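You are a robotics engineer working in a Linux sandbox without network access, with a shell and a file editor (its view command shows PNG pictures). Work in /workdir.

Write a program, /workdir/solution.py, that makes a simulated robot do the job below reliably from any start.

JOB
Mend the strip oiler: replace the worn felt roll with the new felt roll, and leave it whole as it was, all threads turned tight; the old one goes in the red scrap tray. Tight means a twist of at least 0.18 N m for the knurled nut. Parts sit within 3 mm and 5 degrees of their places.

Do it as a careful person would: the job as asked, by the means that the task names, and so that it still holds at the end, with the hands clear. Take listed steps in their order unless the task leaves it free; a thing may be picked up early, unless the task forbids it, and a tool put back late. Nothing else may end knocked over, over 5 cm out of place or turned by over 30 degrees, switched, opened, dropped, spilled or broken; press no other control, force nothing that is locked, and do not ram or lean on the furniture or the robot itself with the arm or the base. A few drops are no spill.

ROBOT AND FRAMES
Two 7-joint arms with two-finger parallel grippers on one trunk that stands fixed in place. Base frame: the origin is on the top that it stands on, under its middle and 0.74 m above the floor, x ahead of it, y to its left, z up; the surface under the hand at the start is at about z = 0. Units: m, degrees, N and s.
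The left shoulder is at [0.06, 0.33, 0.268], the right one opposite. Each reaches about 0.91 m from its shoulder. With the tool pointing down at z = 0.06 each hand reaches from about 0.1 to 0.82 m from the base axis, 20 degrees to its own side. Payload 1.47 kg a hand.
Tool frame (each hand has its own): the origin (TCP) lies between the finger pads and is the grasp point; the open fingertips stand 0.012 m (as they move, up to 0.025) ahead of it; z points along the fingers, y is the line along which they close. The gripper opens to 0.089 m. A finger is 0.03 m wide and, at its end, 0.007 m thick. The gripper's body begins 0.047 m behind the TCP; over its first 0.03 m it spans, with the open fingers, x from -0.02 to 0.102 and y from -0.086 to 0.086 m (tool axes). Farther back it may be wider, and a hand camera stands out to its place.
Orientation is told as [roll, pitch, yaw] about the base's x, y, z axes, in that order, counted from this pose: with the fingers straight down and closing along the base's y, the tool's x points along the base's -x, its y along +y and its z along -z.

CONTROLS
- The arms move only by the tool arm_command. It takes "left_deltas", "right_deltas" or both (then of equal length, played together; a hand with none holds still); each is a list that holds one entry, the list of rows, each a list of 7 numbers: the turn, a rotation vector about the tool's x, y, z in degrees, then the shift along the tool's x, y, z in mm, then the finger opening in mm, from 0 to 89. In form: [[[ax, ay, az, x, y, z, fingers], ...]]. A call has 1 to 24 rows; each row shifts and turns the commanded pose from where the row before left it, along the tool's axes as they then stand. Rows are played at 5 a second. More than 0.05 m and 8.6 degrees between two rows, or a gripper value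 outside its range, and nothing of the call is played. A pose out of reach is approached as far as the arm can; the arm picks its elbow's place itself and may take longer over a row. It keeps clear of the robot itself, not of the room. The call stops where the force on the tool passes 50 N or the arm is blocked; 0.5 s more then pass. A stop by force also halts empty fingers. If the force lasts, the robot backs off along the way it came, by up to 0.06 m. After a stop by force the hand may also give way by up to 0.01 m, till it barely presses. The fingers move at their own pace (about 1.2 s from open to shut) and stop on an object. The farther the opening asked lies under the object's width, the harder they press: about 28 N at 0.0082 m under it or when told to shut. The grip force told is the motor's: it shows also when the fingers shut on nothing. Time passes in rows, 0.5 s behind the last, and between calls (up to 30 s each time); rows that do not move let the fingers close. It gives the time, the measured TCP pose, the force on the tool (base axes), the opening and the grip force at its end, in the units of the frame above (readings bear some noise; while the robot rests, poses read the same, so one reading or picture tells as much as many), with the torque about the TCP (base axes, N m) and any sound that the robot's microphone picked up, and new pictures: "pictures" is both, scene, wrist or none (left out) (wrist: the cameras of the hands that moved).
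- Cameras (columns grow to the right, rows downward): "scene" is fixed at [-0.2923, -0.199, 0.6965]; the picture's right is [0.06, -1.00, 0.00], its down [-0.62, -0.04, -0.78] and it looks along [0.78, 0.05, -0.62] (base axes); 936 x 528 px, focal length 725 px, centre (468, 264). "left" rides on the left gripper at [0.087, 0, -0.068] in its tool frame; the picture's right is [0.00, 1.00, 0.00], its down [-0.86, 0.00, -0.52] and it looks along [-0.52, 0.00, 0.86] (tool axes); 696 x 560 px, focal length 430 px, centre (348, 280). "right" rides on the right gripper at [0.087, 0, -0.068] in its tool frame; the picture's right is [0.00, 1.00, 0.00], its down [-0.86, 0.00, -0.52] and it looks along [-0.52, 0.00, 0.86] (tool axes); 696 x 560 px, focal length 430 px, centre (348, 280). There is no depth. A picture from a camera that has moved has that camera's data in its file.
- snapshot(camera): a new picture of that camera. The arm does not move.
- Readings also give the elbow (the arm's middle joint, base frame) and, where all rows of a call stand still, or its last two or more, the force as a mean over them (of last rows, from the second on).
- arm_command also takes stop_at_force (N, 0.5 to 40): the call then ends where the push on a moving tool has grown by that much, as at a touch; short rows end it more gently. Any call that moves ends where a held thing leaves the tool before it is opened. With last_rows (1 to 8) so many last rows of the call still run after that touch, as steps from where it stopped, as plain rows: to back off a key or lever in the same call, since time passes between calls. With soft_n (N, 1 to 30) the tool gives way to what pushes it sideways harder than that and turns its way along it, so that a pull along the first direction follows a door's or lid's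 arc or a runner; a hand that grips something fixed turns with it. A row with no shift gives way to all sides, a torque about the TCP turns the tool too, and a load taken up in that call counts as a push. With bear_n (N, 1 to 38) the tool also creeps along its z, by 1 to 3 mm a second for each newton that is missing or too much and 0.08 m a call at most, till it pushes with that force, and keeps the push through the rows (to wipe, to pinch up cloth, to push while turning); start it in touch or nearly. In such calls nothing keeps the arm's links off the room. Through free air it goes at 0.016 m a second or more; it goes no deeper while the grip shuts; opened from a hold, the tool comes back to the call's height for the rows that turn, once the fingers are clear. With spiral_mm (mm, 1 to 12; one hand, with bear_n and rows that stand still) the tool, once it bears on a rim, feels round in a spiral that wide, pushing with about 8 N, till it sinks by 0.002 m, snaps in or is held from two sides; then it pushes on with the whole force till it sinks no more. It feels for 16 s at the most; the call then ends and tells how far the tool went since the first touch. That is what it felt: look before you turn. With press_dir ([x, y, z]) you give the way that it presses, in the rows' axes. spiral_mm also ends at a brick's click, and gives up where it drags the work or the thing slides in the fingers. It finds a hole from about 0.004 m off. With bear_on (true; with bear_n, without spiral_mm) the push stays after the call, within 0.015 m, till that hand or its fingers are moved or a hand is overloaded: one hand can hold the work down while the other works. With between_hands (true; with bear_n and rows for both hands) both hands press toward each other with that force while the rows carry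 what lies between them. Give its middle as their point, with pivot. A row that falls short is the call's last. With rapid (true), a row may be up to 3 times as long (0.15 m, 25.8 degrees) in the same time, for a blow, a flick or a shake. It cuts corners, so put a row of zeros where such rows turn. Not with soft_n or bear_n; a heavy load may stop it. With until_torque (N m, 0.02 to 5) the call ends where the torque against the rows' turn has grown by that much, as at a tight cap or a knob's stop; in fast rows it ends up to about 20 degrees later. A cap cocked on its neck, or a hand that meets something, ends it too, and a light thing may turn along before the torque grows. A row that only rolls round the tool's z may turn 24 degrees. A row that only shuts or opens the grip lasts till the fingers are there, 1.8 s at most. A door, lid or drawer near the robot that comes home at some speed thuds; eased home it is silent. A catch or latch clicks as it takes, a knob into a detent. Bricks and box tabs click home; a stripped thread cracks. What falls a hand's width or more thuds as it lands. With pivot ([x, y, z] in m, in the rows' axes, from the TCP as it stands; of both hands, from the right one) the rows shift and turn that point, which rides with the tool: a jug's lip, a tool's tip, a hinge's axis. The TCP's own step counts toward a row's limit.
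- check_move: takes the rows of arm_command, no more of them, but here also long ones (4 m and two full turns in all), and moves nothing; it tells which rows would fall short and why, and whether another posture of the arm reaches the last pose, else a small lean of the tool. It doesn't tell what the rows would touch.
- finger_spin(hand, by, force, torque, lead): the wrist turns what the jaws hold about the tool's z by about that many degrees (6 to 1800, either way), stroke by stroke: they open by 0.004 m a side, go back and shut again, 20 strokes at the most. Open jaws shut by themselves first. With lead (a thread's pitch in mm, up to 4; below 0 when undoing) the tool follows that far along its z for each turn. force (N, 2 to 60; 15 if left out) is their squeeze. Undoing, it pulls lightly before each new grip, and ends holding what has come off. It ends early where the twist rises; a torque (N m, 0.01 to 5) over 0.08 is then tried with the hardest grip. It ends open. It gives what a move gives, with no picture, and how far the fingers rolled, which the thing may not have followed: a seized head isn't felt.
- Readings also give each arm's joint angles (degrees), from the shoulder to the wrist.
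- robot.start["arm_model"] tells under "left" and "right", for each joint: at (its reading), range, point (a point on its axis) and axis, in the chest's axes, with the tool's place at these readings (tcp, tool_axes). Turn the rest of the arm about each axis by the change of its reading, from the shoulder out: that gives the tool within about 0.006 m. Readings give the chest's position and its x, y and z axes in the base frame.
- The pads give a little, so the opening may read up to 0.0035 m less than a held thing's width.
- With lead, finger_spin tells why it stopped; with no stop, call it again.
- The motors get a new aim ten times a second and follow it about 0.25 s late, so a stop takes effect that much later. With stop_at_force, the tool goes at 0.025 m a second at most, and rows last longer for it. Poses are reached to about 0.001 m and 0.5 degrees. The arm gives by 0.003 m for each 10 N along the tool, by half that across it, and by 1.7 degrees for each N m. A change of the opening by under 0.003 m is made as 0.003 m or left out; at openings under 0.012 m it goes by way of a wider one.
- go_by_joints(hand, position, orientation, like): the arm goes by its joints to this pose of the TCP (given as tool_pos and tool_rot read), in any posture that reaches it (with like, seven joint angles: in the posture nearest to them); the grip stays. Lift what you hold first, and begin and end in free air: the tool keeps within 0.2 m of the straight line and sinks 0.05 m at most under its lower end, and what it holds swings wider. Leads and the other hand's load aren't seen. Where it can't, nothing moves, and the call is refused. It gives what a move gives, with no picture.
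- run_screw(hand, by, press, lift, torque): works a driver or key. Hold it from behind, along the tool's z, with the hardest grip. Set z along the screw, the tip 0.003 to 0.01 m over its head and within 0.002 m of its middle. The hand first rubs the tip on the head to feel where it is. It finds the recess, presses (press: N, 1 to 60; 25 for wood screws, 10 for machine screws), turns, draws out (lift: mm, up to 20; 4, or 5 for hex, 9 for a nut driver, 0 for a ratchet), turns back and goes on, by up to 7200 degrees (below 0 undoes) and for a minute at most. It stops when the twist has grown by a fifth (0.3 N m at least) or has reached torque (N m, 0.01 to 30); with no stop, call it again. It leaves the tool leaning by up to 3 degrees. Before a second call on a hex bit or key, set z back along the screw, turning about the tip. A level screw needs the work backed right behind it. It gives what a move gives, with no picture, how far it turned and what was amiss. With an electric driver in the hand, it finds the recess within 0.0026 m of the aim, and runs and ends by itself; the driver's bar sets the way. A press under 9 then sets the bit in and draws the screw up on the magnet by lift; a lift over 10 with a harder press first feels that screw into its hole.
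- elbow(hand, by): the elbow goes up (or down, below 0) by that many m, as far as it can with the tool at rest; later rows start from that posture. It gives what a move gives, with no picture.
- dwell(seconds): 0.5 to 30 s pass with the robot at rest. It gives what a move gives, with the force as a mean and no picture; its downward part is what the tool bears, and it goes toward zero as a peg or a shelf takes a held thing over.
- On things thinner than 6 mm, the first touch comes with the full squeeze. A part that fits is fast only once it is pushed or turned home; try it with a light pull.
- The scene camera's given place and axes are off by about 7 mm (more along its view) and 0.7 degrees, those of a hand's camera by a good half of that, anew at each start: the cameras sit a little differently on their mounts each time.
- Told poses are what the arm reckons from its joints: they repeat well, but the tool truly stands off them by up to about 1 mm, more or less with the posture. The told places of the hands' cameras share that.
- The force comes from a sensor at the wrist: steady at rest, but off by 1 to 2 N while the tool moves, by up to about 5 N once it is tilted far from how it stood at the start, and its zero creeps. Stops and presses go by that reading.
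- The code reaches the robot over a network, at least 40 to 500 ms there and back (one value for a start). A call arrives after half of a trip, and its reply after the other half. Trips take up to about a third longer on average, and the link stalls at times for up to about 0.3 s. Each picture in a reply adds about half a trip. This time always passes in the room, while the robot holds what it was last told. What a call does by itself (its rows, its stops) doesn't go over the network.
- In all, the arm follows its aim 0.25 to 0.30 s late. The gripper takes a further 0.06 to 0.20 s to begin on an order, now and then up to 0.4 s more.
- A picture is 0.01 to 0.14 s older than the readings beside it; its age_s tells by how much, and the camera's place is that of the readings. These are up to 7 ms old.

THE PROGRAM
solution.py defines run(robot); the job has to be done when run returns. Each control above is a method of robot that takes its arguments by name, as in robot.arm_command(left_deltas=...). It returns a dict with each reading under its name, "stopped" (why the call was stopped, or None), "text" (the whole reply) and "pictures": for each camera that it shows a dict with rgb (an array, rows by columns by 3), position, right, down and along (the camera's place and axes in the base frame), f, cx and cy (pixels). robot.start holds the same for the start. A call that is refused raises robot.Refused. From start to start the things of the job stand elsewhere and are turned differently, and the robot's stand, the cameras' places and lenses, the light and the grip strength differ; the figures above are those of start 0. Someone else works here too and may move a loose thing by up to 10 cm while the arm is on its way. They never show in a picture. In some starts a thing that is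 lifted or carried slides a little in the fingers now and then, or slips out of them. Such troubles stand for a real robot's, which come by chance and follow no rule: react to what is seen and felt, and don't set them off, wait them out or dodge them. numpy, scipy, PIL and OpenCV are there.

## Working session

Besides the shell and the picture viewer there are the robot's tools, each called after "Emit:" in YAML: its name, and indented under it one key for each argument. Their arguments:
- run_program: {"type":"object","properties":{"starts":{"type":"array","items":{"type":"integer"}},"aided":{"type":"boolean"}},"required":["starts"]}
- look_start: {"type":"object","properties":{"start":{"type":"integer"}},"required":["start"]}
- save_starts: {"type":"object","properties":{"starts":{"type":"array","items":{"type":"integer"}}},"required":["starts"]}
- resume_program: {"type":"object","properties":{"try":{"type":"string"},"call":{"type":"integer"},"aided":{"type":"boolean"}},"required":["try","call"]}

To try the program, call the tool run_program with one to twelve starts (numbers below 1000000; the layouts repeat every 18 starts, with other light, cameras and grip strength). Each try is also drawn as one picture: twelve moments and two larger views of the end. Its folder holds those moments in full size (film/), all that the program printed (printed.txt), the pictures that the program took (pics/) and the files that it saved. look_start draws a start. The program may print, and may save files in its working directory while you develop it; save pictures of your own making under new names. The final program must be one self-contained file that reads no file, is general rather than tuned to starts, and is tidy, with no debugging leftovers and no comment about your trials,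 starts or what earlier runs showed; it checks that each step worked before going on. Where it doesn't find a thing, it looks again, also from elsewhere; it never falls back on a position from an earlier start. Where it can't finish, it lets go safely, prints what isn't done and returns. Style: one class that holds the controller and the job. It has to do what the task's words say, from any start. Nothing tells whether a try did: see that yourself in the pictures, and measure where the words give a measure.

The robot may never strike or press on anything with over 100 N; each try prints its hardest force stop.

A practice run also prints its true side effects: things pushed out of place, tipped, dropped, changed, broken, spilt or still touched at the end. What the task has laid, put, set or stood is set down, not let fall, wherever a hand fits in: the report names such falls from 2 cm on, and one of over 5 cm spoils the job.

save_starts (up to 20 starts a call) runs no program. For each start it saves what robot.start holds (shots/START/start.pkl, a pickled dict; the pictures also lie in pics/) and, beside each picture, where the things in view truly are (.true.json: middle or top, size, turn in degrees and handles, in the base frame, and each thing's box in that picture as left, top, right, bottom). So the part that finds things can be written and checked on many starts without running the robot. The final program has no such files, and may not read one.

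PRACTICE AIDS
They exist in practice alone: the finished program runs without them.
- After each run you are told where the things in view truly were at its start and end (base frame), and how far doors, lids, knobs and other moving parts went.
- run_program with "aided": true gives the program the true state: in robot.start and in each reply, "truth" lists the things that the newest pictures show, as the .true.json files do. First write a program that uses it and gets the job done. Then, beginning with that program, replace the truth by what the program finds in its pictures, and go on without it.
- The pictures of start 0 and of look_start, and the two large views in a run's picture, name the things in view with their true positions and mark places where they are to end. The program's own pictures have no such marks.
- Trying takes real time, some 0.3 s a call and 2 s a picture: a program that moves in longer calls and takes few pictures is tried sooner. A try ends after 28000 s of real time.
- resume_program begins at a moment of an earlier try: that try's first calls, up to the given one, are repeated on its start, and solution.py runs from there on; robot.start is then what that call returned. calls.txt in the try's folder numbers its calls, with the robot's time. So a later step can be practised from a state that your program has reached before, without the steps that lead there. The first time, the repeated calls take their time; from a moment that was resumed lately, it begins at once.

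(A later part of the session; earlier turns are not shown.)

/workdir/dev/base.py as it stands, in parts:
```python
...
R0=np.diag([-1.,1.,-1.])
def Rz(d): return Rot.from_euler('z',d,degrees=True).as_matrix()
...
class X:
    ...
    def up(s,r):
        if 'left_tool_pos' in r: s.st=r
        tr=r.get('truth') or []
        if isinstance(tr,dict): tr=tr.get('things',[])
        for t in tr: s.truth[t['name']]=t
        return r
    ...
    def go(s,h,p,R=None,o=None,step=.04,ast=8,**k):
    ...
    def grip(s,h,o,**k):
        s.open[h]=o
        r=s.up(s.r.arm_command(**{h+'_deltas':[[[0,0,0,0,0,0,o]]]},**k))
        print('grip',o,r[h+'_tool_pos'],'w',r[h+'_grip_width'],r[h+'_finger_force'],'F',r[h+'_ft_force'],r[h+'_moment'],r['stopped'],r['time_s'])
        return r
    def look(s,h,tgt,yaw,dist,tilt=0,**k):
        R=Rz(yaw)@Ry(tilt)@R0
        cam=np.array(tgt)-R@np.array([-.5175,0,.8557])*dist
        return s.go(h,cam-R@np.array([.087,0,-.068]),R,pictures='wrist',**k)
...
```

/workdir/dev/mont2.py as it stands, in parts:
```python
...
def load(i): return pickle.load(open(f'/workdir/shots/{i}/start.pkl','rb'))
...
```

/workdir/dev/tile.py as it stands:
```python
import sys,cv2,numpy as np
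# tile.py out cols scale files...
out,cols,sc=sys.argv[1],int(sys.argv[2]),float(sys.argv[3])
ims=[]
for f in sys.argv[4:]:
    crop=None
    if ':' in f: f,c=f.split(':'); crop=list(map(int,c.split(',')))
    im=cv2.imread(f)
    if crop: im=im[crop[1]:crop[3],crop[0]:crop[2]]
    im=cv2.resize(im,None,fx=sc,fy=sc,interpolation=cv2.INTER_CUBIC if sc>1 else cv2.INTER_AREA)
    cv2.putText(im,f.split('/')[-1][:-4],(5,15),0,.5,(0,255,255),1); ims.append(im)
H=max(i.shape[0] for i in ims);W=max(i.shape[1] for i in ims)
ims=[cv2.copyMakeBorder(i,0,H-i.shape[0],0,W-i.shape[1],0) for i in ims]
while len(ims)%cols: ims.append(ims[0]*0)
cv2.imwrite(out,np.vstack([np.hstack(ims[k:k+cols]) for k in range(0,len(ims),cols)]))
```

```bash
cd /workdir; cat runs/004_start0/calls.txt | tail -2; cat dev/base.py > solution.py; cat >> solution.py <<'E'
def run(robot):
    x=X(robot); h='right'; x.open[h]=0
    yaw=-45; c=np.array([.2843,-.0868,0]); R=Rz(yaw)@R0; L=lambda a,b,z: c+Rz(yaw)@[a,b,z]
    x.go(h,L(.05,0,.22),R)
    x.go(h,L(.09,-.11,.22),R)
    x.go(h,L(.09,-.11,.04),R,pictures='wrist')
    x.go(h,L(.09,-.11,.02),R,stop_at_force=4,pictures='wrist')
    x.grip(h,40,pictures='wrist')
    x.go(h,L(.09,-.11,.07),R,pictures='wrist')
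    x.go(h,L(.09,-.11,.20),R,o=56)
    x.go(h,L(0,0,.20),R,pictures='wrist')
    x.go(h,L(0,0,.088+.024),R,stop_at_force=6,pictures='both')
    x.grip(h,0,pictures='wrist')
    x.go(h,L(0,0,.15),R,stop_at_force=15,pictures='wrist')
    x.go(h,L(0,0,.20),R,pictures='both')
    x.go(h,L(0,-.16,.20),R)
    x.go(h,L(0,-.16,.04),R)
    x.go(h,L(0,-.16,.015),R,stop_at_force=4,pictures='wrist')
    x.grip(h,56,pictures='wrist')
    x.go(h,L(0,-.16,.12),R,pictures='wrist')
    print(x.truth)
    x.go(h,L(0,-.16,.2),R)
    x.go(h,L(0,0,.2),R,pictures='wrist')
    x.go(h,L(0,0,.13),R,pictures='wrist')
    x.go(h,L(0,0,.069+.008),R,stop_at_force=6,pictures='both')
    x.grip(h,0,pictures='wrist')
    x.go(h,L(0,0,.12),R,stop_at_force=15,pictures='wrist')
    x.go(h,L(0,0,.18),R,pictures='wrist')
    R2=Rz(-50)@R0
    x.go(h,[.513,-.261,.18],R2,pictures='wrist')
    x.go(h,[.513,-.261,.045],R2)
    x.go(h,[.513,-.261,.02],R2,stop_at_force=4,pictures='wrist')
    x.grip(h,56,pictures='wrist')
    x.go(h,[.513,-.261,.2],R2,pictures='wrist',o=89)
    x.look(h,L(0,0,.09),yaw,.20)
    x.look(h,L(0,0,.09),yaw,.18,tilt=31)
    x.look(h,L(0,0,.07),yaw+45,.19)
    x.look(h,L(0,0,.07),yaw+90,.19)
    x.look(h,L(0,0,.06),yaw+90,.21,tilt=-25)
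    print(x.truth)
E
```

```text
16 203.6 s arm_command
17 204.5 s arm_command
```

Emit:
resume_program:
  try: "004_start0"
  call: 17
  aided: true

```text
start 0: the program ran to its end; ended at 266 s after 34 calls; force stops 0; side effects: none; picture: runs/005_start0/film.png
truly, at the start (base frame, m): new felt roll middle [0.257, 0.056, 0.018], turned -131.0 degrees; oiler bridge middle [0.284, -0.087, 0.114], turned -45.0 degrees; knurled nut middle [0.32, -0.122, 0.108], turned -45.0 degrees; worn felt roll middle [0.284, -0.087, 0.069], turned -45.0 degrees; scrap top [0.513, -0.261, 0.004], turned -50.0 degrees; leaflet middle [0.454, 0.081, 0.133], turned -45.0 degrees; red scrap tray middle [0.513, -0.261, 0.015], turned -50.0 degrees; roll rest middle [0.115, 0.055, 0.017], turned -45.0 degrees
truly, at the end (base frame, m): new felt roll middle [0.257, 0.056, 0.018], turned -131.0 degrees; oiler bridge middle [0.172, -0.2, 0.024], turned -45.0 degrees; knurled nut middle [0.271, -0.228, 0.008], turned -48.0 degrees; roll rest middle [0.115, 0.055, 0.017], turned -45.0 degrees; leaflet middle [0.454, 0.081, 0.133], turned -45.0 degrees; red scrap tray middle [0.513, -0.261, 0.015], turned -50.0 degrees
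ed pose now lies on the row's line, as far along as the tool got t 253.8
grip 56 [0.5132, -0.2609, 0.0301] w 0.0559 0.0 F [0.4, 0.2, -0.1] [-0.02, 0.07, 0.0] None 255.1
go right [ 0.513 -0.261  0.2  ] err [ 0.  -0.3  0.3] [0.1 0.1 0.1] F [0.8, -0.2, -0.6] M [0.04, 0.12, -0.01] w 0.0887 0.0 q [119.1, -83.6, -66.8, 115.3, -73.5, 107.8, -71.7] None t 256.9
go right [ 0.2726 -0.0751  0.1931] err [-0.3  0.6 -0. ] [-0.  -0.3 -0.3] F [0.1, -0.4, -0.1] M [0.06, 0.05, 0.01] w 0.0887 0.1 q [136.2, -76.9, -61.2, 140.8, -59.5, 97.0, -32.5] None t 259.2
go right [ 0.3119 -0.1144  0.1669] err [ 0.2  0.4 -0.2] [0.2 0.5 0.1] F [0.5, 0.1, 0.2] M [-0.02, 0.06, 0.03] w 0.0887 0.0 q [116.2, -98.5, -72.6, 139.9, -55.4, 90.3, -54.7] None t 260.7
go right [ 0.273  -0.0868  0.1646] err [ 0.6  0.1 -0.6] [-0.2 -0.3 -0.1] F [0.7, -0.2, 0.0] M [0.04, 0.1, 0.01] w 0.0887 0.1 q [135.4, -83.8, -64.1, 144.5, -65.3, 99.8, -76.5] None t 262.9
go right [ 0.2763 -0.0948  0.1646] err [ 0.4 -0.3  0.5] [0.1 0.1 0.2] F [0.6, -0.2, 0.0] M [0.05, 0.08, 0.01] w 0.0887 0.1 q [137.1, -91.8, -62.4, 144.5, -67.9, 107.0, -120.7] None t 264.8
go right [ 0.237  -0.1341  0.1521] err [-0.4  0.2 -0.3] [-0.3 -0.1  0.1] F [0.7, 0.0, 0.0] M [0.0, 0.1, 0.03] w 0.0887 0.1 q [103.3, -104.9, -57.3, 177.1, -78.4, 91.9, -127.7] None t 266.3
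{'new felt roll': {'name': 'new felt roll', 'centre': [0.257, 0.056, 0.018], 'size': [0.084, 0.036, 0.036], 'yaw': -131.0, 'tilt': 0, 'foot_top_z': [0.0, 0.036]}, 'oiler bridge': {'name': 'oiler bridge', 'centre': [0.172, -0.2, 0.024], 'size': [0.124, 0.04, 0.048], 'yaw': -45.0, 'tilt': 0, 'foot_top_z': [0.0, 0.048]}, 'knurled nut': {'name': 'knurled nut', 'centre': [0.271, -0.228, 0.008], 'size': [0.026, 0.026, 0.016], 'yaw': -48.0, 'tilt': 0, 'foot_top_z': [0.0, 0.016]}, 'worn felt roll': {'name': 'worn felt roll', 'centre': [0.515, -0.261, 0.022], 'size': [0.084, 0.036, 0.036], 'yaw': -50.0, 'tilt': 0, 'foot_top_z': [0.004, 0.04]}, 'scrap': {'name': 'scrap', 'top': [0.513, -0.261, 0.004], 'size': [0.136, 0.096], 'yaw': -50.0}, 'leaflet': {'name': 'leaflet', 'centre': [0.454, 0.081, 0.133], 'size': [0.42, 0.193, 0.265], 'yaw': -45.0, 'tilt': 0, 'foot_top_z': [0.0, 0.265]}, 'red scrap tray': {'name': 'red scrap tray', 'centre': [0.513, -0.261, 0.015], 'size': [0.15, 0.11, 0.03], 'yaw': -50.0, 'tilt': 0, 'foot_top_z': [0.0, 0.03]}, 'roll rest': {'name': 'roll rest', 'centre': [0.115, 0.055, 0.017], 'size': [0.11, 0.06, 0.034], 'yaw': -45.0, 'tilt': 0, 'foot_top_z': [0.0, 0.034]}}
```

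```bash
cd /workdir/runs/005_start0; cut -c1-300 printed.txt | grep -v "^{" | sed 's/ q \[[^]]*\]//' | head -31; ls pics | grep png | tr '\n' ' '
```

```text
go right [ 0.3197 -0.1222  0.22  ] err [0.8 0.2 1.1] [-0.1 -0.2  0.1] F [0.5, 0.2, -0.7] M [-0.02, 0.08, 0.0] w 0.026 28.0 None t 207.8
go right [ 0.2702 -0.2282  0.22  ] err [-1.2 -0.1 -1.4] [ 0.1  0.1 -0.2] F [-0.1, -0.1, -0.6] M [0.03, 0.0, -0.01] w 0.026 28.0 None t 209.1
go right [ 0.2702 -0.2282  0.04  ] err [-0.6  0.2  0.4] [ 0.1  0.2 -0.3] F [0.3, 0.0, -0.6] M [0.0, 0.05, 0.01] w 0.026 28.0 None t 210.7
go right [ 0.2702 -0.2282  0.02  ] err [0.  0.3 9.2] [-0.   0.1  0.3] F [0.1, 0.1, -0.5] M [-0.01, 0.03, 0.0] w 0.026 27.8 stopped in row 1 (right hand): the force on the tool changed by as much as was asked; the commanded pose now lies on the row's 
grip 40 [0.2704, -0.2279, 0.0292] w 0.0399 0.1 F [0.1, 0.0, 0.4] [0.02, 0.03, 0.01] None 213.6
go right [ 0.2702 -0.2282  0.07  ] err [ 0.1 -0.3  0.6] [ 0.1 -0.  -0.1] F [0.3, 0.1, -0.1] M [-0.01, 0.05, 0.0] w 0.0399 0.1 None t 214.7
go right [ 0.2702 -0.2282  0.2   ] err [-1.1 -0.3 -0.3] [ 0.1 -0.  -0.1] F [0.4, 0.2, 0.3] M [-0.01, 0.06, 0.01] w 0.0559 0.1 None t 216.2
go right [ 0.2843 -0.0868  0.2   ] err [0.8 0.  0.1] [-0.4 -0.2  0.3] F [0.1, -0.2, 0.2] M [0.03, 0.03, 0.0] w 0.0559 0.0 None t 218.4
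go right [ 0.2843 -0.0868  0.112 ] err [-0.5  0.8 -0.3] [-0.  -0.1 -0.2] F [0.3, 0.2, 0.2] M [-0.01, 0.05, 0.0] w 0.0559 0.1 None t 223.5
grip 0 [0.2837, -0.086, 0.1116] w 0.0399 27.6 F [0.1, -0.1, 1.4] [0.07, 0.25, 0.04] None 225.6
go right [ 0.2843 -0.0868  0.15  ] err [0.1 0.3 0.2] [ 0.1  0.2 -0.2] F [0.4, 0.1, -2.3] M [-0.01, 0.06, 0.01] w 0.0399 27.9 None t 227.9
go right [ 0.2843 -0.0868  0.2   ] err [-0.5 -0.3 -0.6] [ 0.  -0.3  0.4] F [0.5, 0.1, -2.3] M [0.0, 0.08, 0.0] w 0.0399 27.5 None t 229.0
go right [ 0.1712 -0.1999  0.2   ] err [ 0.2  0.  -0.4] [ 0.   0.1 -0.2] F [0.4, -0.1, -2.0] M [0.03, 0.06, 0.0] w 0.0399 27.7 None t 230.8
go right [ 0.1712 -0.1999  0.04  ] err [0.8 1.5 0.6] [ 0.   0.1 -0.1] F [0.6, -0.4, -1.5] M [0.07, 0.1, 0.01] w 0.0399 27.4 None t 233.0
go right [ 0.1712 -0.1999  0.015 ] err [ 0.6  1.5 25.1] [ 0.   0.1 -0.1] F [0.4, -0.3, -1.7] M [0.06, 0.08, 0.0] w 0.0399 27.6 None t 233.8
grip 56 [0.1718, -0.1984, 0.0401] w 0.0564 0.1 F [0.5, -0.3, 0.1] [0.05, 0.09, 0.0] None 235.2
go right [ 0.1712 -0.1999  0.12  ] err [-0.6  0.1  0.3] [ 0.1 -0.1 -0.1] F [0.5, 0.0, 0.0] M [0.01, 0.08, 0.01] w 0.0564 0.1 None t 236.3
go right [ 0.1712 -0.1999  0.2   ] err [ 0.2  0.2 -0.3] [-0.4  0.1  0.3] F [0.4, 0.0, -0.6] M [0.01, 0.05, 0.01] w 0.0564 0.0 None t 237.5
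go right [ 0.2843 -0.0868  0.2   ] err [ 0.5 -0.1 -0.9] [-0.3  0.3 -0.1] F [0.1, -0.2, 0.1] M [0.04, 0.03, 0.0] w 0.0564 0.1 None t 239.0
go right [ 0.2843 -0.0868  0.13  ] err [0.2 0.4 0.6] [ 0.3 -0.1 -0.2] F [0.6, -0.1, -0.2] M [0.02, 0.11, 0.01] w 0.0564 0.1 None t 240.1
go right [ 0.2843 -0.0868  0.077 ] err [-0.3  0.3 -0. ] [ 0.4 -0.2  0.3] F [0.4, 0.1, 0.0] M [0.0, 0.07, 0.01] w 0.0564 0.0 None t 243.0
grip 0 [0.2837, -0.0865, 0.0771] w 0.036 28.0 F [-1.4, -1.2, -0.1] [0.0, 0.11, 0.01] None 244.6
go right [ 0.2843 -0.0868  0.12  ] err [ 0.7 -0.1  0.1] [ 0.   0.3 -0.2] F [0.3, -0.2, -1.4] M [0.04, 0.07, 0.0] w 0.036 27.9 None t 247.0
go right [ 0.2843 -0.0868  0.18  ] err [-0.8 -0.3  0.5] [ 0.2  0.1 -0.1] F [0.7, -0.1, -0.8] M [0.03, 0.1, 0.01] w 0.036 27.9 None t 248.1
go right [ 0.513 -0.261  0.18 ] err [1.6 0.3 0.8] [-0.1 -0.1  0.1] F [0.5, 0.6, -0.7] M [-0.06, 0.08, -0.01] w 0.036 28.0 None t 250.5
go right [ 0.513 -0.261  0.045] err [ 0.   0.2 -0.4] [-0.  -0.1  0.1] F [0.3, -0.1, -0.8] M [0.02, 0.05, 0.01] w 0.036 28.0 None t 252.1
go right [ 0.513 -0.261  0.02 ] err [ 0.2  0.2 10.1] [-0.1 -0.2  0.1] F [0.1, 0.5, 0.5] M [-0.03, 0.07, -0.01] w 0.036 27.7 stopped in row 1 (right hand): the force on the tool changed by as much as was asked; the commanded pose now lies on the row'
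grip 56 [0.5132, -0.2609, 0.0301] w 0.0559 0.0 F [0.4, 0.2, -0.1] [-0.02, 0.07, 0.0] None 255.1
go right [ 0.513 -0.261  0.2  ] err [ 0.  -0.3  0.3] [0.1 0.1 0.1] F [0.8, -0.2, -0.6] M [0.04, 0.12, -0.01] w 0.0887 0.0 None t 256.9
go right [ 0.2726 -0.0751  0.1931] err [-0.3  0.6 -0. ] [-0.  -0.3 -0.3] F [0.1, -0.4, -0.1] M [0.06, 0.05, 0.01] w 0.0887 0.1 None t 259.2
go right [ 0.3119 -0.1144  0.1669] err [ 0.2  0.4 -0.2] [0.2 0.5 0.1] F [0.5, 0.1, 0.2] M [-0.02, 0.06, 0.03] w 0.0887 0.0 None t 260.7
025_right.png 028_right.png 029_right.png 030_right.png 032_right.png 034_right.png 035_right.png 035_scene.png 036_right.png 037_right.png 038_right.png 038_scene.png 041_right.png 042_right.png 043_right.png 045_right.png 046_right.png 047_right.png 047_scene.png 048_right.png 049_right.png 050_right.png 051_right.png 053_right.png 054_right.png 055_right.png 057_right.png 058_right.png 059_right.png 060_right.png 061_right.png 
```

```bash
cd /workdir/runs/005_start0; grep -v "^{" printed.txt | sed -n 14,15p | cut -c1-250; cd pics; python3 /workdir/dev/tile.py /workdir/view/a.png 3 1.3 057_right.png:110,100,590,480 058_right.png:110,100,590,480 059_right.png:110,100,590,480 060_right.png:110,100,590,480 061_right.png:110,100,590,480 043_right.png:110,100,590,480;  python3 /workdir/dev/tile.py /workdir/view/b.png 4 0.68 025_right.png 029_right.png 036_right.png 037_right.png 046_right.png 048_right.png 049_right.png 054_right.png
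```

```text
go right [ 0.1712 -0.1999  0.04  ] err [0.8 1.5 0.6] [ 0.   0.1 -0.1] F [0.6, -0.4, -1.5] M [0.07, 0.1, 0.01] w 0.0399 27.4 q [94.1, -114.1, -90.7, 181.1, -90.1, 114.1, -39.4] None t 233.0
go right [ 0.1712 -0.1999  0.015 ] err [ 0.6  1.5 25.1] [ 0.   0.1 -0.1] F [0.4, -0.3, -1.7] M [0.06, 0.08, 0.0] w 0.0399 27.6 q [94.0, -113.9, -91.0, 181.2, -90.3, 113.9, -39.6] None t 233.8
```

View /workdir/view/a.png

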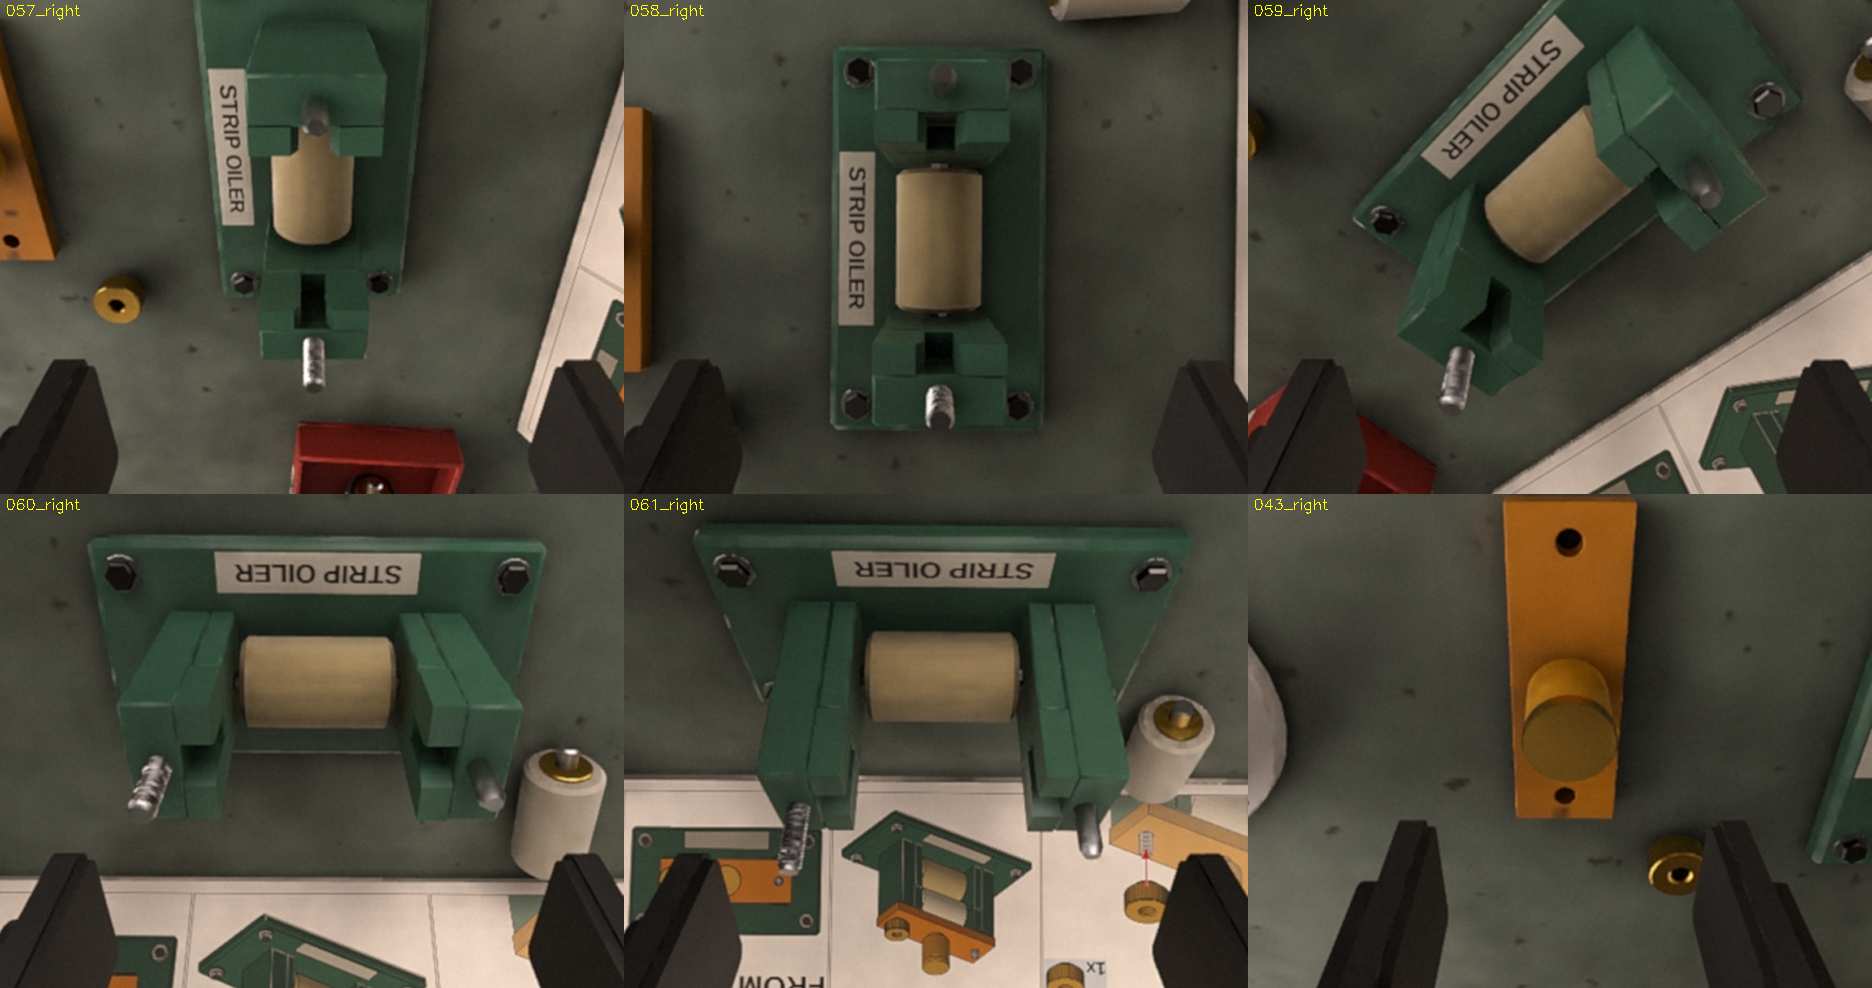

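View /workdir/view/b.png

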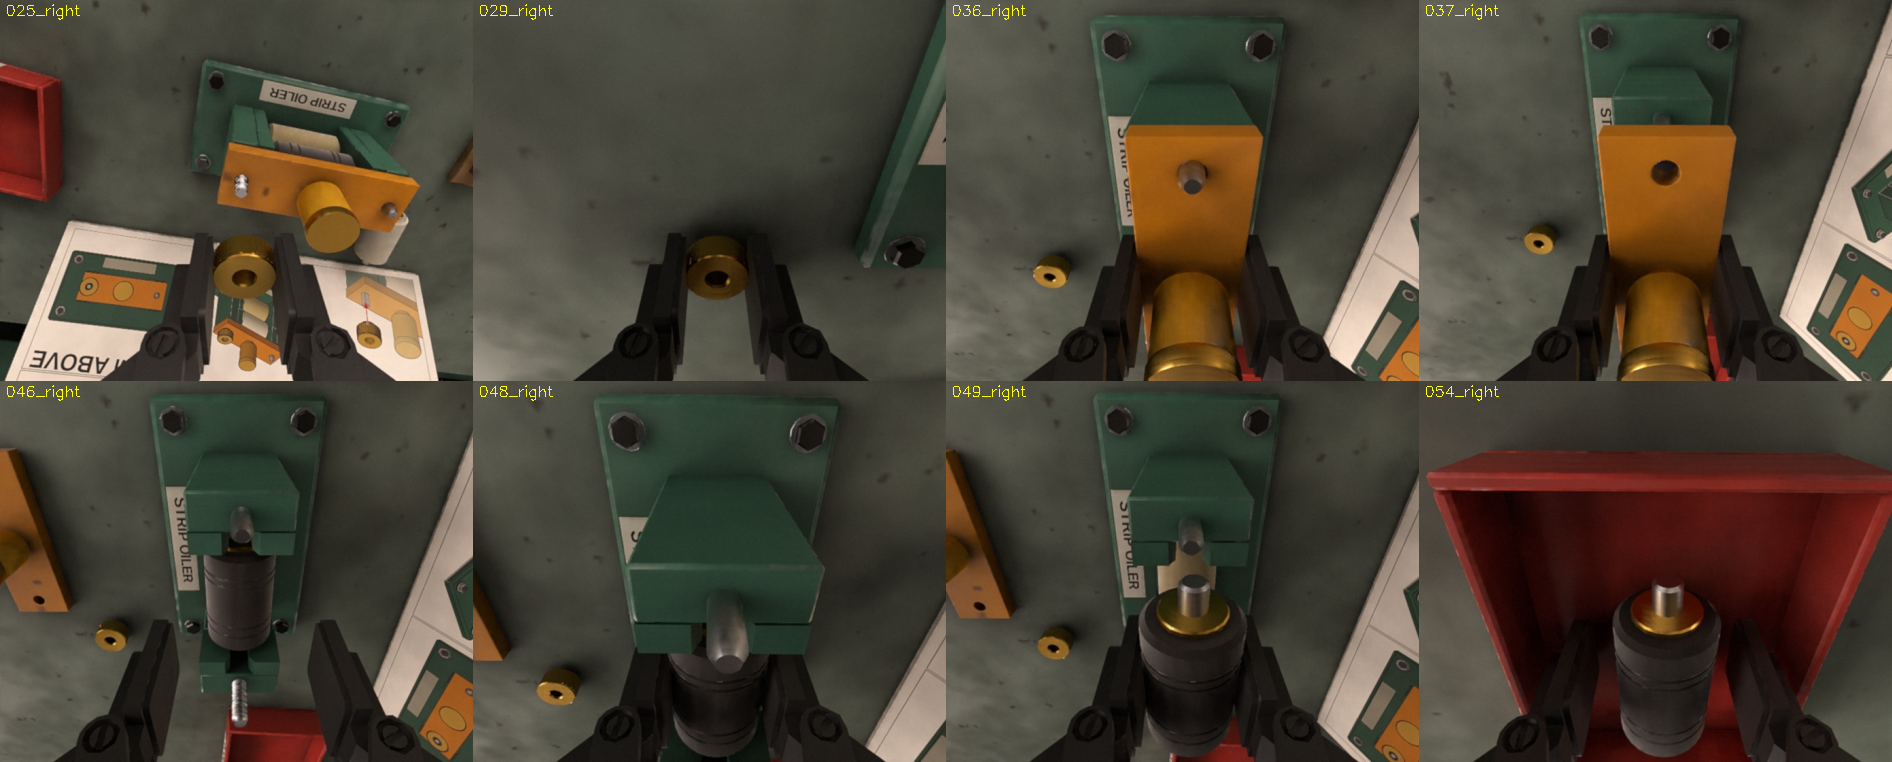

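```bash
cd /workdir; cat dev/base.py > solution.py; cat >> solution.py <<'E'
def run(robot):
    x=X(robot)
    x.go('left',[.35,.3,.42]); x.go('right',[.38,-.13,.40],Rz(-1)@R0,o=46)
    x.look('left',[.38,-.13,.47],-90,.27,tilt=-50)
    x.go('right',[.38,-.13,.40],Rz(-90)@R0); x.up(robot.snapshot(camera='left'))
    x.grip('right',89); x.up(robot.snapshot(camera='left'))
    x.grip('right',46)
    x.look('left',[.38,-.13,.42],-90,.2,tilt=-55)
    x.go('left',[.35,.2,.42],Rz(-45)@R0)
    x.go('left',[.35,.3,.42],R0)
    r=x.up(robot.elbow(hand='right',by=.3)); print(r['text'])
    x.go('right',[.36,-.3,.40],Rz(-90)@R0,o=89)
    x.look('right',[.1,0,0],-160,.45)
    x.look('right',[.115,.055,.02],-170,.25)
    x.look('right',[.115,.055,.02],-225,.25)
    x.look('right',[.257,.056,.02],-225,.25)
    x.go('right',[.3,-.1,.35],Rz(-135)@R0)
    r=x.up(robot.go_by_joints(hand='right',position=[.5,-.3,.42],orientation=[0,0,-225],like=[0,0,0,90,0,90,30])); print(r['text'])
    x.up(robot.snapshot(camera='right'))
    x.go('right',[.45,-.25,.42],Rz(-270)@R0,pictures='both')
    x.look('right',[.513,-.261,.02],-270,.3)
    x.go('right',[.3,-.38,.42],Rz(-180)@R0,pictures='both')
    x.go('left',[.35,.25,.42],Rz(-1)@R0)
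    x.go('left',[.3,.3,.42],Rz(90)@R0)
    x.go('left',[.3,.25,.42],Rz(180)@R0)
    x.go('left',[.25,.2,.42],Rz(240)@R0,pictures='both')
    x.go('left',[.45,.3,.42],Rz(270)@R0,pictures='both')
E
```

```text
(no output)
```

Emit:
run_program:
  starts: [0]
  aided: true

```text
start 0: the program ran to its end; ended at 58 s after 28 calls; force stops 0; side effects: none; picture: runs/006_start0/film.png
truly, at the start (base frame, m): new felt roll middle [0.257, 0.056, 0.018], turned -131.0 degrees; oiler bridge middle [0.284, -0.087, 0.114], turned -45.0 degrees; knurled nut middle [0.32, -0.122, 0.108], turned -45.0 degrees; worn felt roll middle [0.284, -0.087, 0.069], turned -45.0 degrees; scrap top [0.513, -0.261, 0.004], turned -50.0 degrees; leaflet middle [0.454, 0.081, 0.133], turned -45.0 degrees; red scrap tray middle [0.513, -0.261, 0.015], turned -50.0 degrees; roll rest middle [0.115, 0.055, 0.017], turned -45.0 degrees
truly, at the end (base frame, m): new felt roll middle [0.257, 0.056, 0.018], turned -131.0 degrees; oiler bridge middle [0.284, -0.087, 0.114], turned -45.0 degrees; knurled nut middle [0.32, -0.122, 0.108], turned -45.0 degrees; worn felt roll middle [0.284, -0.087, 0.069], turned -45.0 degrees; scrap top [0.513, -0.261, 0.004], turned -50.0 degrees; leaflet middle [0.454, 0.081, 0.133], turned -45.0 degrees
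ne t 30.1
go right [0.287  0.026  0.1659] err [-1.3  1.4  0.9] [ 0.1 -0.1 -0. ] F [0.1, -0.2, 0.1] M [0.05, 0.02, 0.0] w 0.0887 0.0 q [26.7, -5.3, 30.6, 132.8, 3.4, 51.7, 100.1] None t 32.3
go right [ 0.3  -0.1   0.35] err [ 2.2 -0.6 -0.9] [0.1 0.1 0.1] F [0.1, -0.1, 0.1] M [0.03, 0.01, 0.01] w 0.0887 0.1 q [35.5, -28.1, 5.9, 123.4, 2.9, 84.6, -4.7] None t 36.2
time_s: 38.1
left_tool_pos: [0.3508, 0.2998, 0.4202]
left_tool_rot: [-0.1, 0.1, -0.4]
left_ft_force: [-0.2, 0.1, -0.2]
left_moment: [-0.02, -0.04, 0.0]
left_grip_width: 0.0887
left_finger_force: 0.1
left_joint angles: [110.8, -69.8, -34.9, 108.2, -43.3, 128.6, -113.5]
left_elbow: [0.181, 0.562, 0.4089]
right_tool_pos: [0.5004, -0.3005, 0.4194]
right_tool_rot: [-0.2, -0.1, 135.0]
right_ft_force: [0.4, -0.3, -0.3]
right_moment: [0.06, 0.06, 0.0]
right_grip_width: 0.0887
right_finger_force: 0.1
right_joint angles: [-11.6, -4.7, 14.3, 90.4, 1.3, 94.1, 47.7]
right_elbow: [0.089, -0.3231, 0.564]
chest position: [0.0001, -0.0001, 0.2681]
chest axes: [[1.0, -0.0001, 0.0], [0.0001, 1.0, 0.0], [0.0, 0.0, 1.0]]
go right [ 0.45 -0.25  0.42] err [-0.5  1.3 -0.1] [-0.2 -0.  -0. ] F [-0.1, -0.3, 0.3] M [0.05, 0.0, 0.0] w 0.0887 0.1 q [-11.8, -13.9, 19.6, 98.8, 4.4, 94.2, 97.5] None t 40.1
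go right [ 0.513  -0.3293  0.2087] err [ 0.  -0.6  0.6] [-0.1  0.1  0.2] F [0.5, -0.2, 0.0] M [0.05, 0.1, -0.01] w 0.0887 0.0 q [-15.1, -2.0, 15.0, 122.3, 0.5, 59.7, 89.5] None t 42.2
go right [ 0.3  -0.38  0.42] err [-0.9  1.3  0.3] [ 0.3 -0.1 -0.1] F [0.3, 0.0, 0.5] M [0.02, 0.05, -0.01] w 0.0887 0.2 q [-3.4, -41.2, -4.5, 119.6, -2.7, 101.4, -7.2] None t 45.3
go left [0.35 0.25 0.42] err [ 0.6 -0.4 -0.6] [0.3 0.2 0.2] F [-0.2, -0.1, 0.1] M [0.0, -0.03, -0.01] w 0.0887 0.0 q [115.3, -65.3, -37.6, 107.9, -41.8, 124.2, -109.9] None t 46.5
go left [0.3  0.3  0.42] err [0.1 0.7 0. ] [ 0.1 -0.  -0.1] F [0.0, 0.3, 0.3] M [-0.04, 0.0, 0.0] w 0.0887 0.1 q [80.3, -58.4, -29.7, 117.0, -27.8, 114.9, -39.0] None t 49.6
go left [0.3  0.25 0.42] err [ 0.1 -0.4  0. ] [-0.2  0.1 -0.1] F [0.0, 0.2, 0.2] M [-0.02, 0.0, -0.01] w 0.0887 0.2 q [51.7, -42.7, -17.7, 118.3, -12.0, 102.8, 35.8] None t 52.6
go left [0.25 0.2  0.42] err [ 0.2 -0.2  0.1] [ 0.1 -0.2  0.4] F [-0.7, -0.1, 0.1] M [0.01, -0.07, 0.0] w 0.0887 0.0 q [33.4, -43.4, 0.6, 120.9, 0.2, 102.5, 94.3] None t 54.9
go left [0.45 0.3  0.42] err [-0.5 -1.5 -0.5] [-0.3  0.2 -0.3] F [-0.1, 0.0, -0.2] M [0.0, -0.02, -0.01] w 0.0887 0.1 q [22.0, -14.7, -14.3, 100.0, -3.3, 94.4, 97.6] None t 57.6
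```

```bash
cd /workdir/runs/006_start0; grep -E "^go|^right_joint a|^right_elb|^elb|moved" printed.txt | head -15 | cut -c1-260; cd pics; ls | grep png | tr '\n' ' '; python3 /workdir/dev/tile.py /workdir/view/a.png 4 0.68 $(ls *.png | grep -v scene | grep -v 000_ | head -16)
```

```text
go left [0.35 0.3  0.42] err [-0.6  0.2 -0.7] [-0.1 -0.1 -0. ] F [-0.2, -0.1, 0.2] M [0.01, -0.04, 0.0] w 0.0887 0.0 q [30.0, -34.4, -14.8, 114.8, -8.3, 98.6, -163.6] None t 2.2
go right [ 0.38 -0.13  0.4 ] err [0.1 0.2 0.2] [-0.1 -0.2 -0.2] F [0.0, -0.1, 0.2] M [0.02, 0.01, 0.01] w 0.0464 0.2 q [61.5, -19.8, -22.8, 106.7, -7.8, 91.6, -139.1] None t 4.0
go left [0.38   0.0288 0.5344] err [-0.4  1.1  1.1] [ 0.2 -0.  -0. ] F [0.0, -0.1, -1.5] M [-0.15, 0.0, -0.02] w 0.0887 0.0 q [158.9, -88.8, -25.8, 103.5, -69.7, 101.1, -175.2] None t 8.1
go right [ 0.38 -0.13  0.4 ] err [ 0.2  0.5 -0.2] [-0.2  0.1  0.1] F [0.3, -0.2, 0.1] M [0.04, 0.04, 0.0] w 0.0464 0.1 q [49.1, -18.2, -13.4, 106.5, -4.3, 91.4, -53.9] None t 11.2
go left [ 0.38   -0.036   0.4656] err [ 0.4 -0.9 -0.6] [-0.3 -0.1 -0. ] F [0.2, -0.2, -1.3] M [-0.13, 0.02, -0.05] w 0.0887 0.1 q [155.3, -97.7, -38.8, 116.8, -76.1, 83.6, -175.0] None t 16.6
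go left [0.35 0.2  0.42] err [0.2 0.  1.2] [ 0.1 -0.2  0.2] F [0.0, -0.1, 0.2] M [0.02, 0.0, 0.0] w 0.0887 0.1 q [132.0, -68.9, -37.4, 104.8, -46.8, 128.8, -141.8] None t 19.1
go left [0.35 0.3  0.42] err [0.6 0.3 0.2] [-0.1  0.1 -0.2] F [-0.2, 0.0, -0.1] M [0.0, -0.03, -0.01] w 0.0887 0.0 q [110.8, -69.9, -34.8, 108.2, -43.3, 128.6, -113.4] None t 21.0
right_joint angles: [49.1, -18.2, -13.4, 106.6, -4.3, 91.4, -54.0]
right_elbow: [0.0409, -0.371, 0.5621]
go right [ 0.36 -0.3   0.4 ] err [-0.9 -0.4 -0.6] [0.2 0.1 0. ] F [0.2, -0.3, 0.1] M [0.04, 0.04, 0.01] w 0.0887 0.1 q [42.2, -36.4, -23.1, 117.5, -13.3, 96.5, -68.2] None t 23.6
go right [0.2371 0.0499 0.3171] err [ 1.5  1.5 -0.2] [-0.4 -0.1 -0.4] F [0.2, 0.1, 0.4] M [0.02, 0.01, 0.01] w 0.0887 0.1 q [36.7, -12.4, 25.4, 114.0, 5.1, 77.5, 40.8] None t 26.2
go right [0.1567 0.0624 0.1659] err [-0.  -0.7 -0.6] [0.2 0.2 0.5] F [0.3, -0.2, -0.1] M [0.03, 0.03, 0.0] w 0.0887 0.0 q [40.0, -9.9, 35.2, 136.6, 7.6, 51.5, 59.7] None t 27.9
go right [0.145  0.025  0.1659] err [ 0.1  0.2 -0.2] [ 0.1 -0.3 -0.4] F [0.2, 0.2, 0.3] M [-0.03, 0.05, 0.0] w 0.0887 0.0 q [37.6, -19.7, 37.8, 143.6, 14.7, 52.9, 110.1] None t 30.1
go right [0.287  0.026  0.1659] err [-1.3  1.4  0.9] [ 0.1 -0.1 -0. ] F [0.1, -0.2, 0.1] M [0.05, 0.02, 0.0] w 0.0887 0.0 q [26.7, -5.3, 30.6, 132.8, 3.4, 51.7, 100.1] None t 32.3
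go right [ 0.3  -0.1   0.35] err [ 2.2 -0.6 -0.9] [0.1 0.1 0.1] F [0.1, -0.1, 0.1] M [0.03, 0.01, 0.01] w 0.0887 0.1 q [35.5, -28.1, 5.9, 123.4, 2.9, 84.6, -4.7] None t 36.2
000_left.png 000_right.png 000_scene.png 003_left.png 006_left.png 008_left.png 011_left.png 017_right.png 019_right.png 020_right.png 021_right.png 026_right.png 027_right.png 027_scene.png 028_right.png 029_right.png 029_scene.png 034_left.png 034_scene.png 035_left.png 035_scene.png 
```

View /workdir/view/a.png

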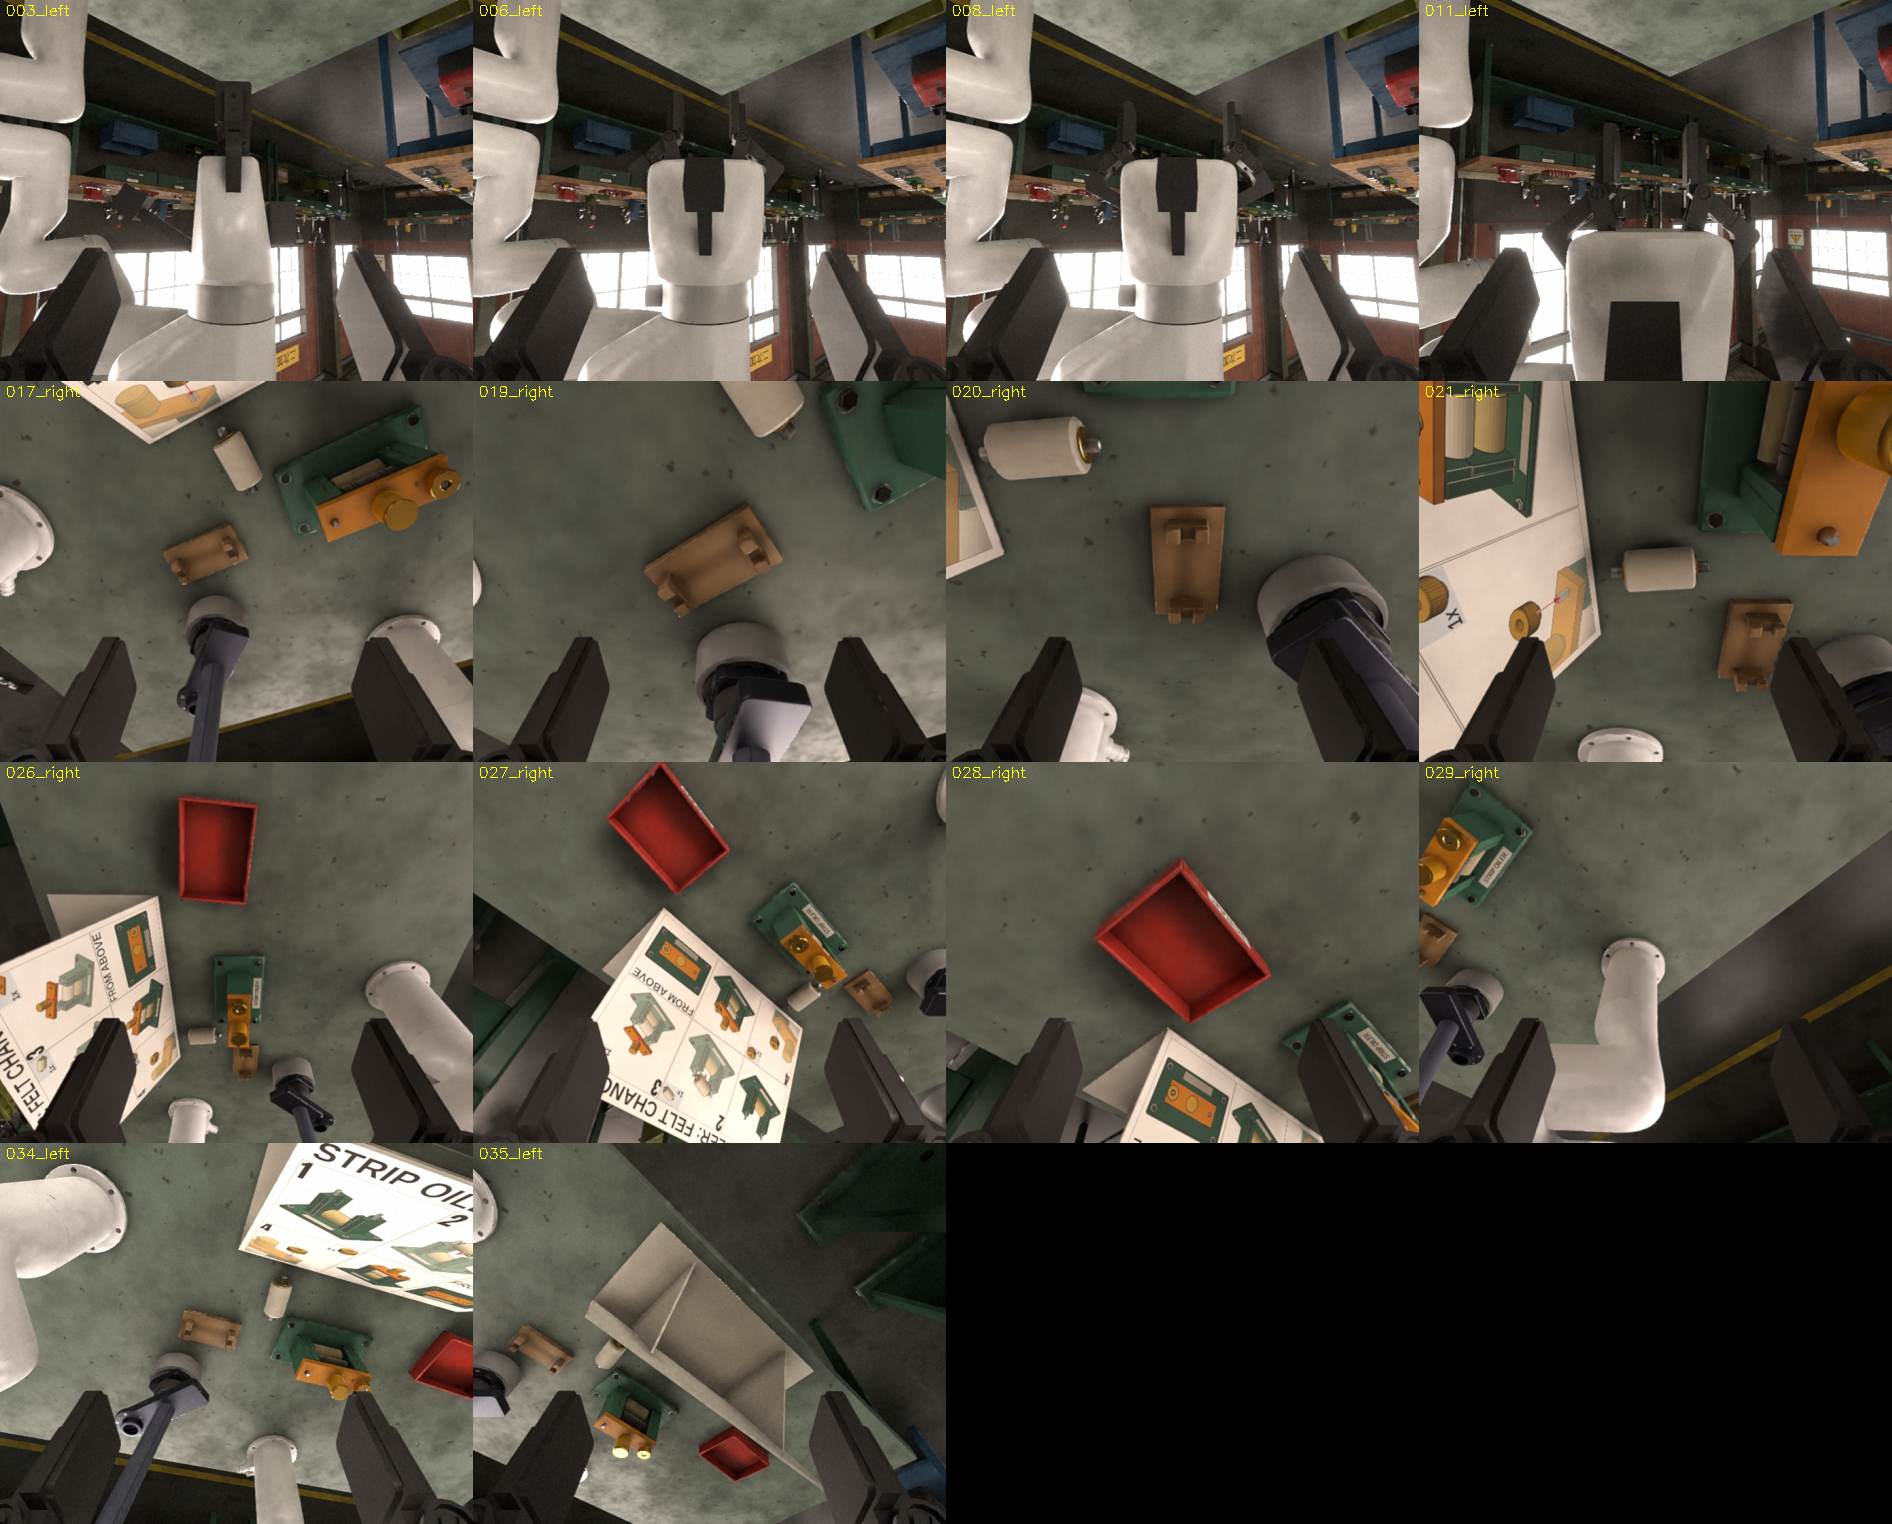

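```bash
cd /workdir; cat > dev/util.py <<'E'
import numpy as np, cv2, json, pickle
from scipy.spatial.transform import Rotation as Rot
def loadpic(path):
    j=json.load(open(path+'.json')); j['rgb']=cv2.imread(path+'.png')[:,:,::-1].copy()
    for k in('position','right','down','along'): j[k]=np.array(j[k])
    return j
def proj(c,P):
    d=np.asarray(P)-c['position']; z=d@c['along']
    return np.stack([c['cx']+c['f']*(d@c['right'])/z,c['cy']+c['f']*(d@c['down'])/z],-1)
def rect(c,O,U,V,ur,vr,pp=4,gamma=.6,grid=10):
    u=np.arange(ur[0],ur[1],1/pp);v=np.arange(vr[0],vr[1],1/pp)
    P=np.array(O)+u[None,:,None]*np.array(U)/1e3+v[:,None,None]*np.array(V)/1e3
    m=proj(c,P).astype(np.float32)-.5
    im=cv2.remap(c['rgb'][:,:,::-1].copy(),m[...,0],m[...,1],cv2.INTER_CUBIC)
    im=(255*(im/255.)**gamma).astype(np.uint8); o=im.copy()
    for a in range(int(np.ceil(ur[0]/grid))*grid,ur[1],grid):
        x=int((a-ur[0])*pp); cv2.line(o,(x,0),(x,9999),(0,255,255) if a%(5*grid)==0 else (255,255,0),1)
        if a%(2*grid)==0: cv2.putText(im,str(a),(x,12),0,.4,(0,0,255),1)
    for a in range(int(np.ceil(vr[0]/grid))*grid,vr[1],grid):
        y=int((a-vr[0])*pp); cv2.line(o,(0,y),(9999,y),(0,255,255) if a%(5*grid)==0 else (255,255,0),1)
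        if a%(2*grid)==0: cv2.putText(im,str(a),(0,y),0,.4,(0,0,255),1)
    return cv2.addWeighted(im,.75,o,.25,0)
E
cat > dev/t1.py <<'E'
from util import *
d='/workdir/runs/006_start0/pics/'
O=[.3802,-.1296,.3998]
a=rect(loadpic(d+'011_left'),O,[1,0,0],[0,0,-1],(-90,90),(-130,35),pp=4)
b=rect(loadpic(d+'008_left'),O,[1,0,0],[0,0,-1],(-100,100),(-240,35),pp=2.4)
c=rect(loadpic(d+'003_left'),O,[-1,0,0],[0,0,-1],(-130,130),(-240,35),pp=2.4)
h=min(x.shape[0] for x in(a,b,c))
cv2.imwrite('/workdir/view/a.png',np.hstack([x[:h] for x in(a,b,c)]))
E
cd dev; python3 t1.py
```

```text
(no output)
```

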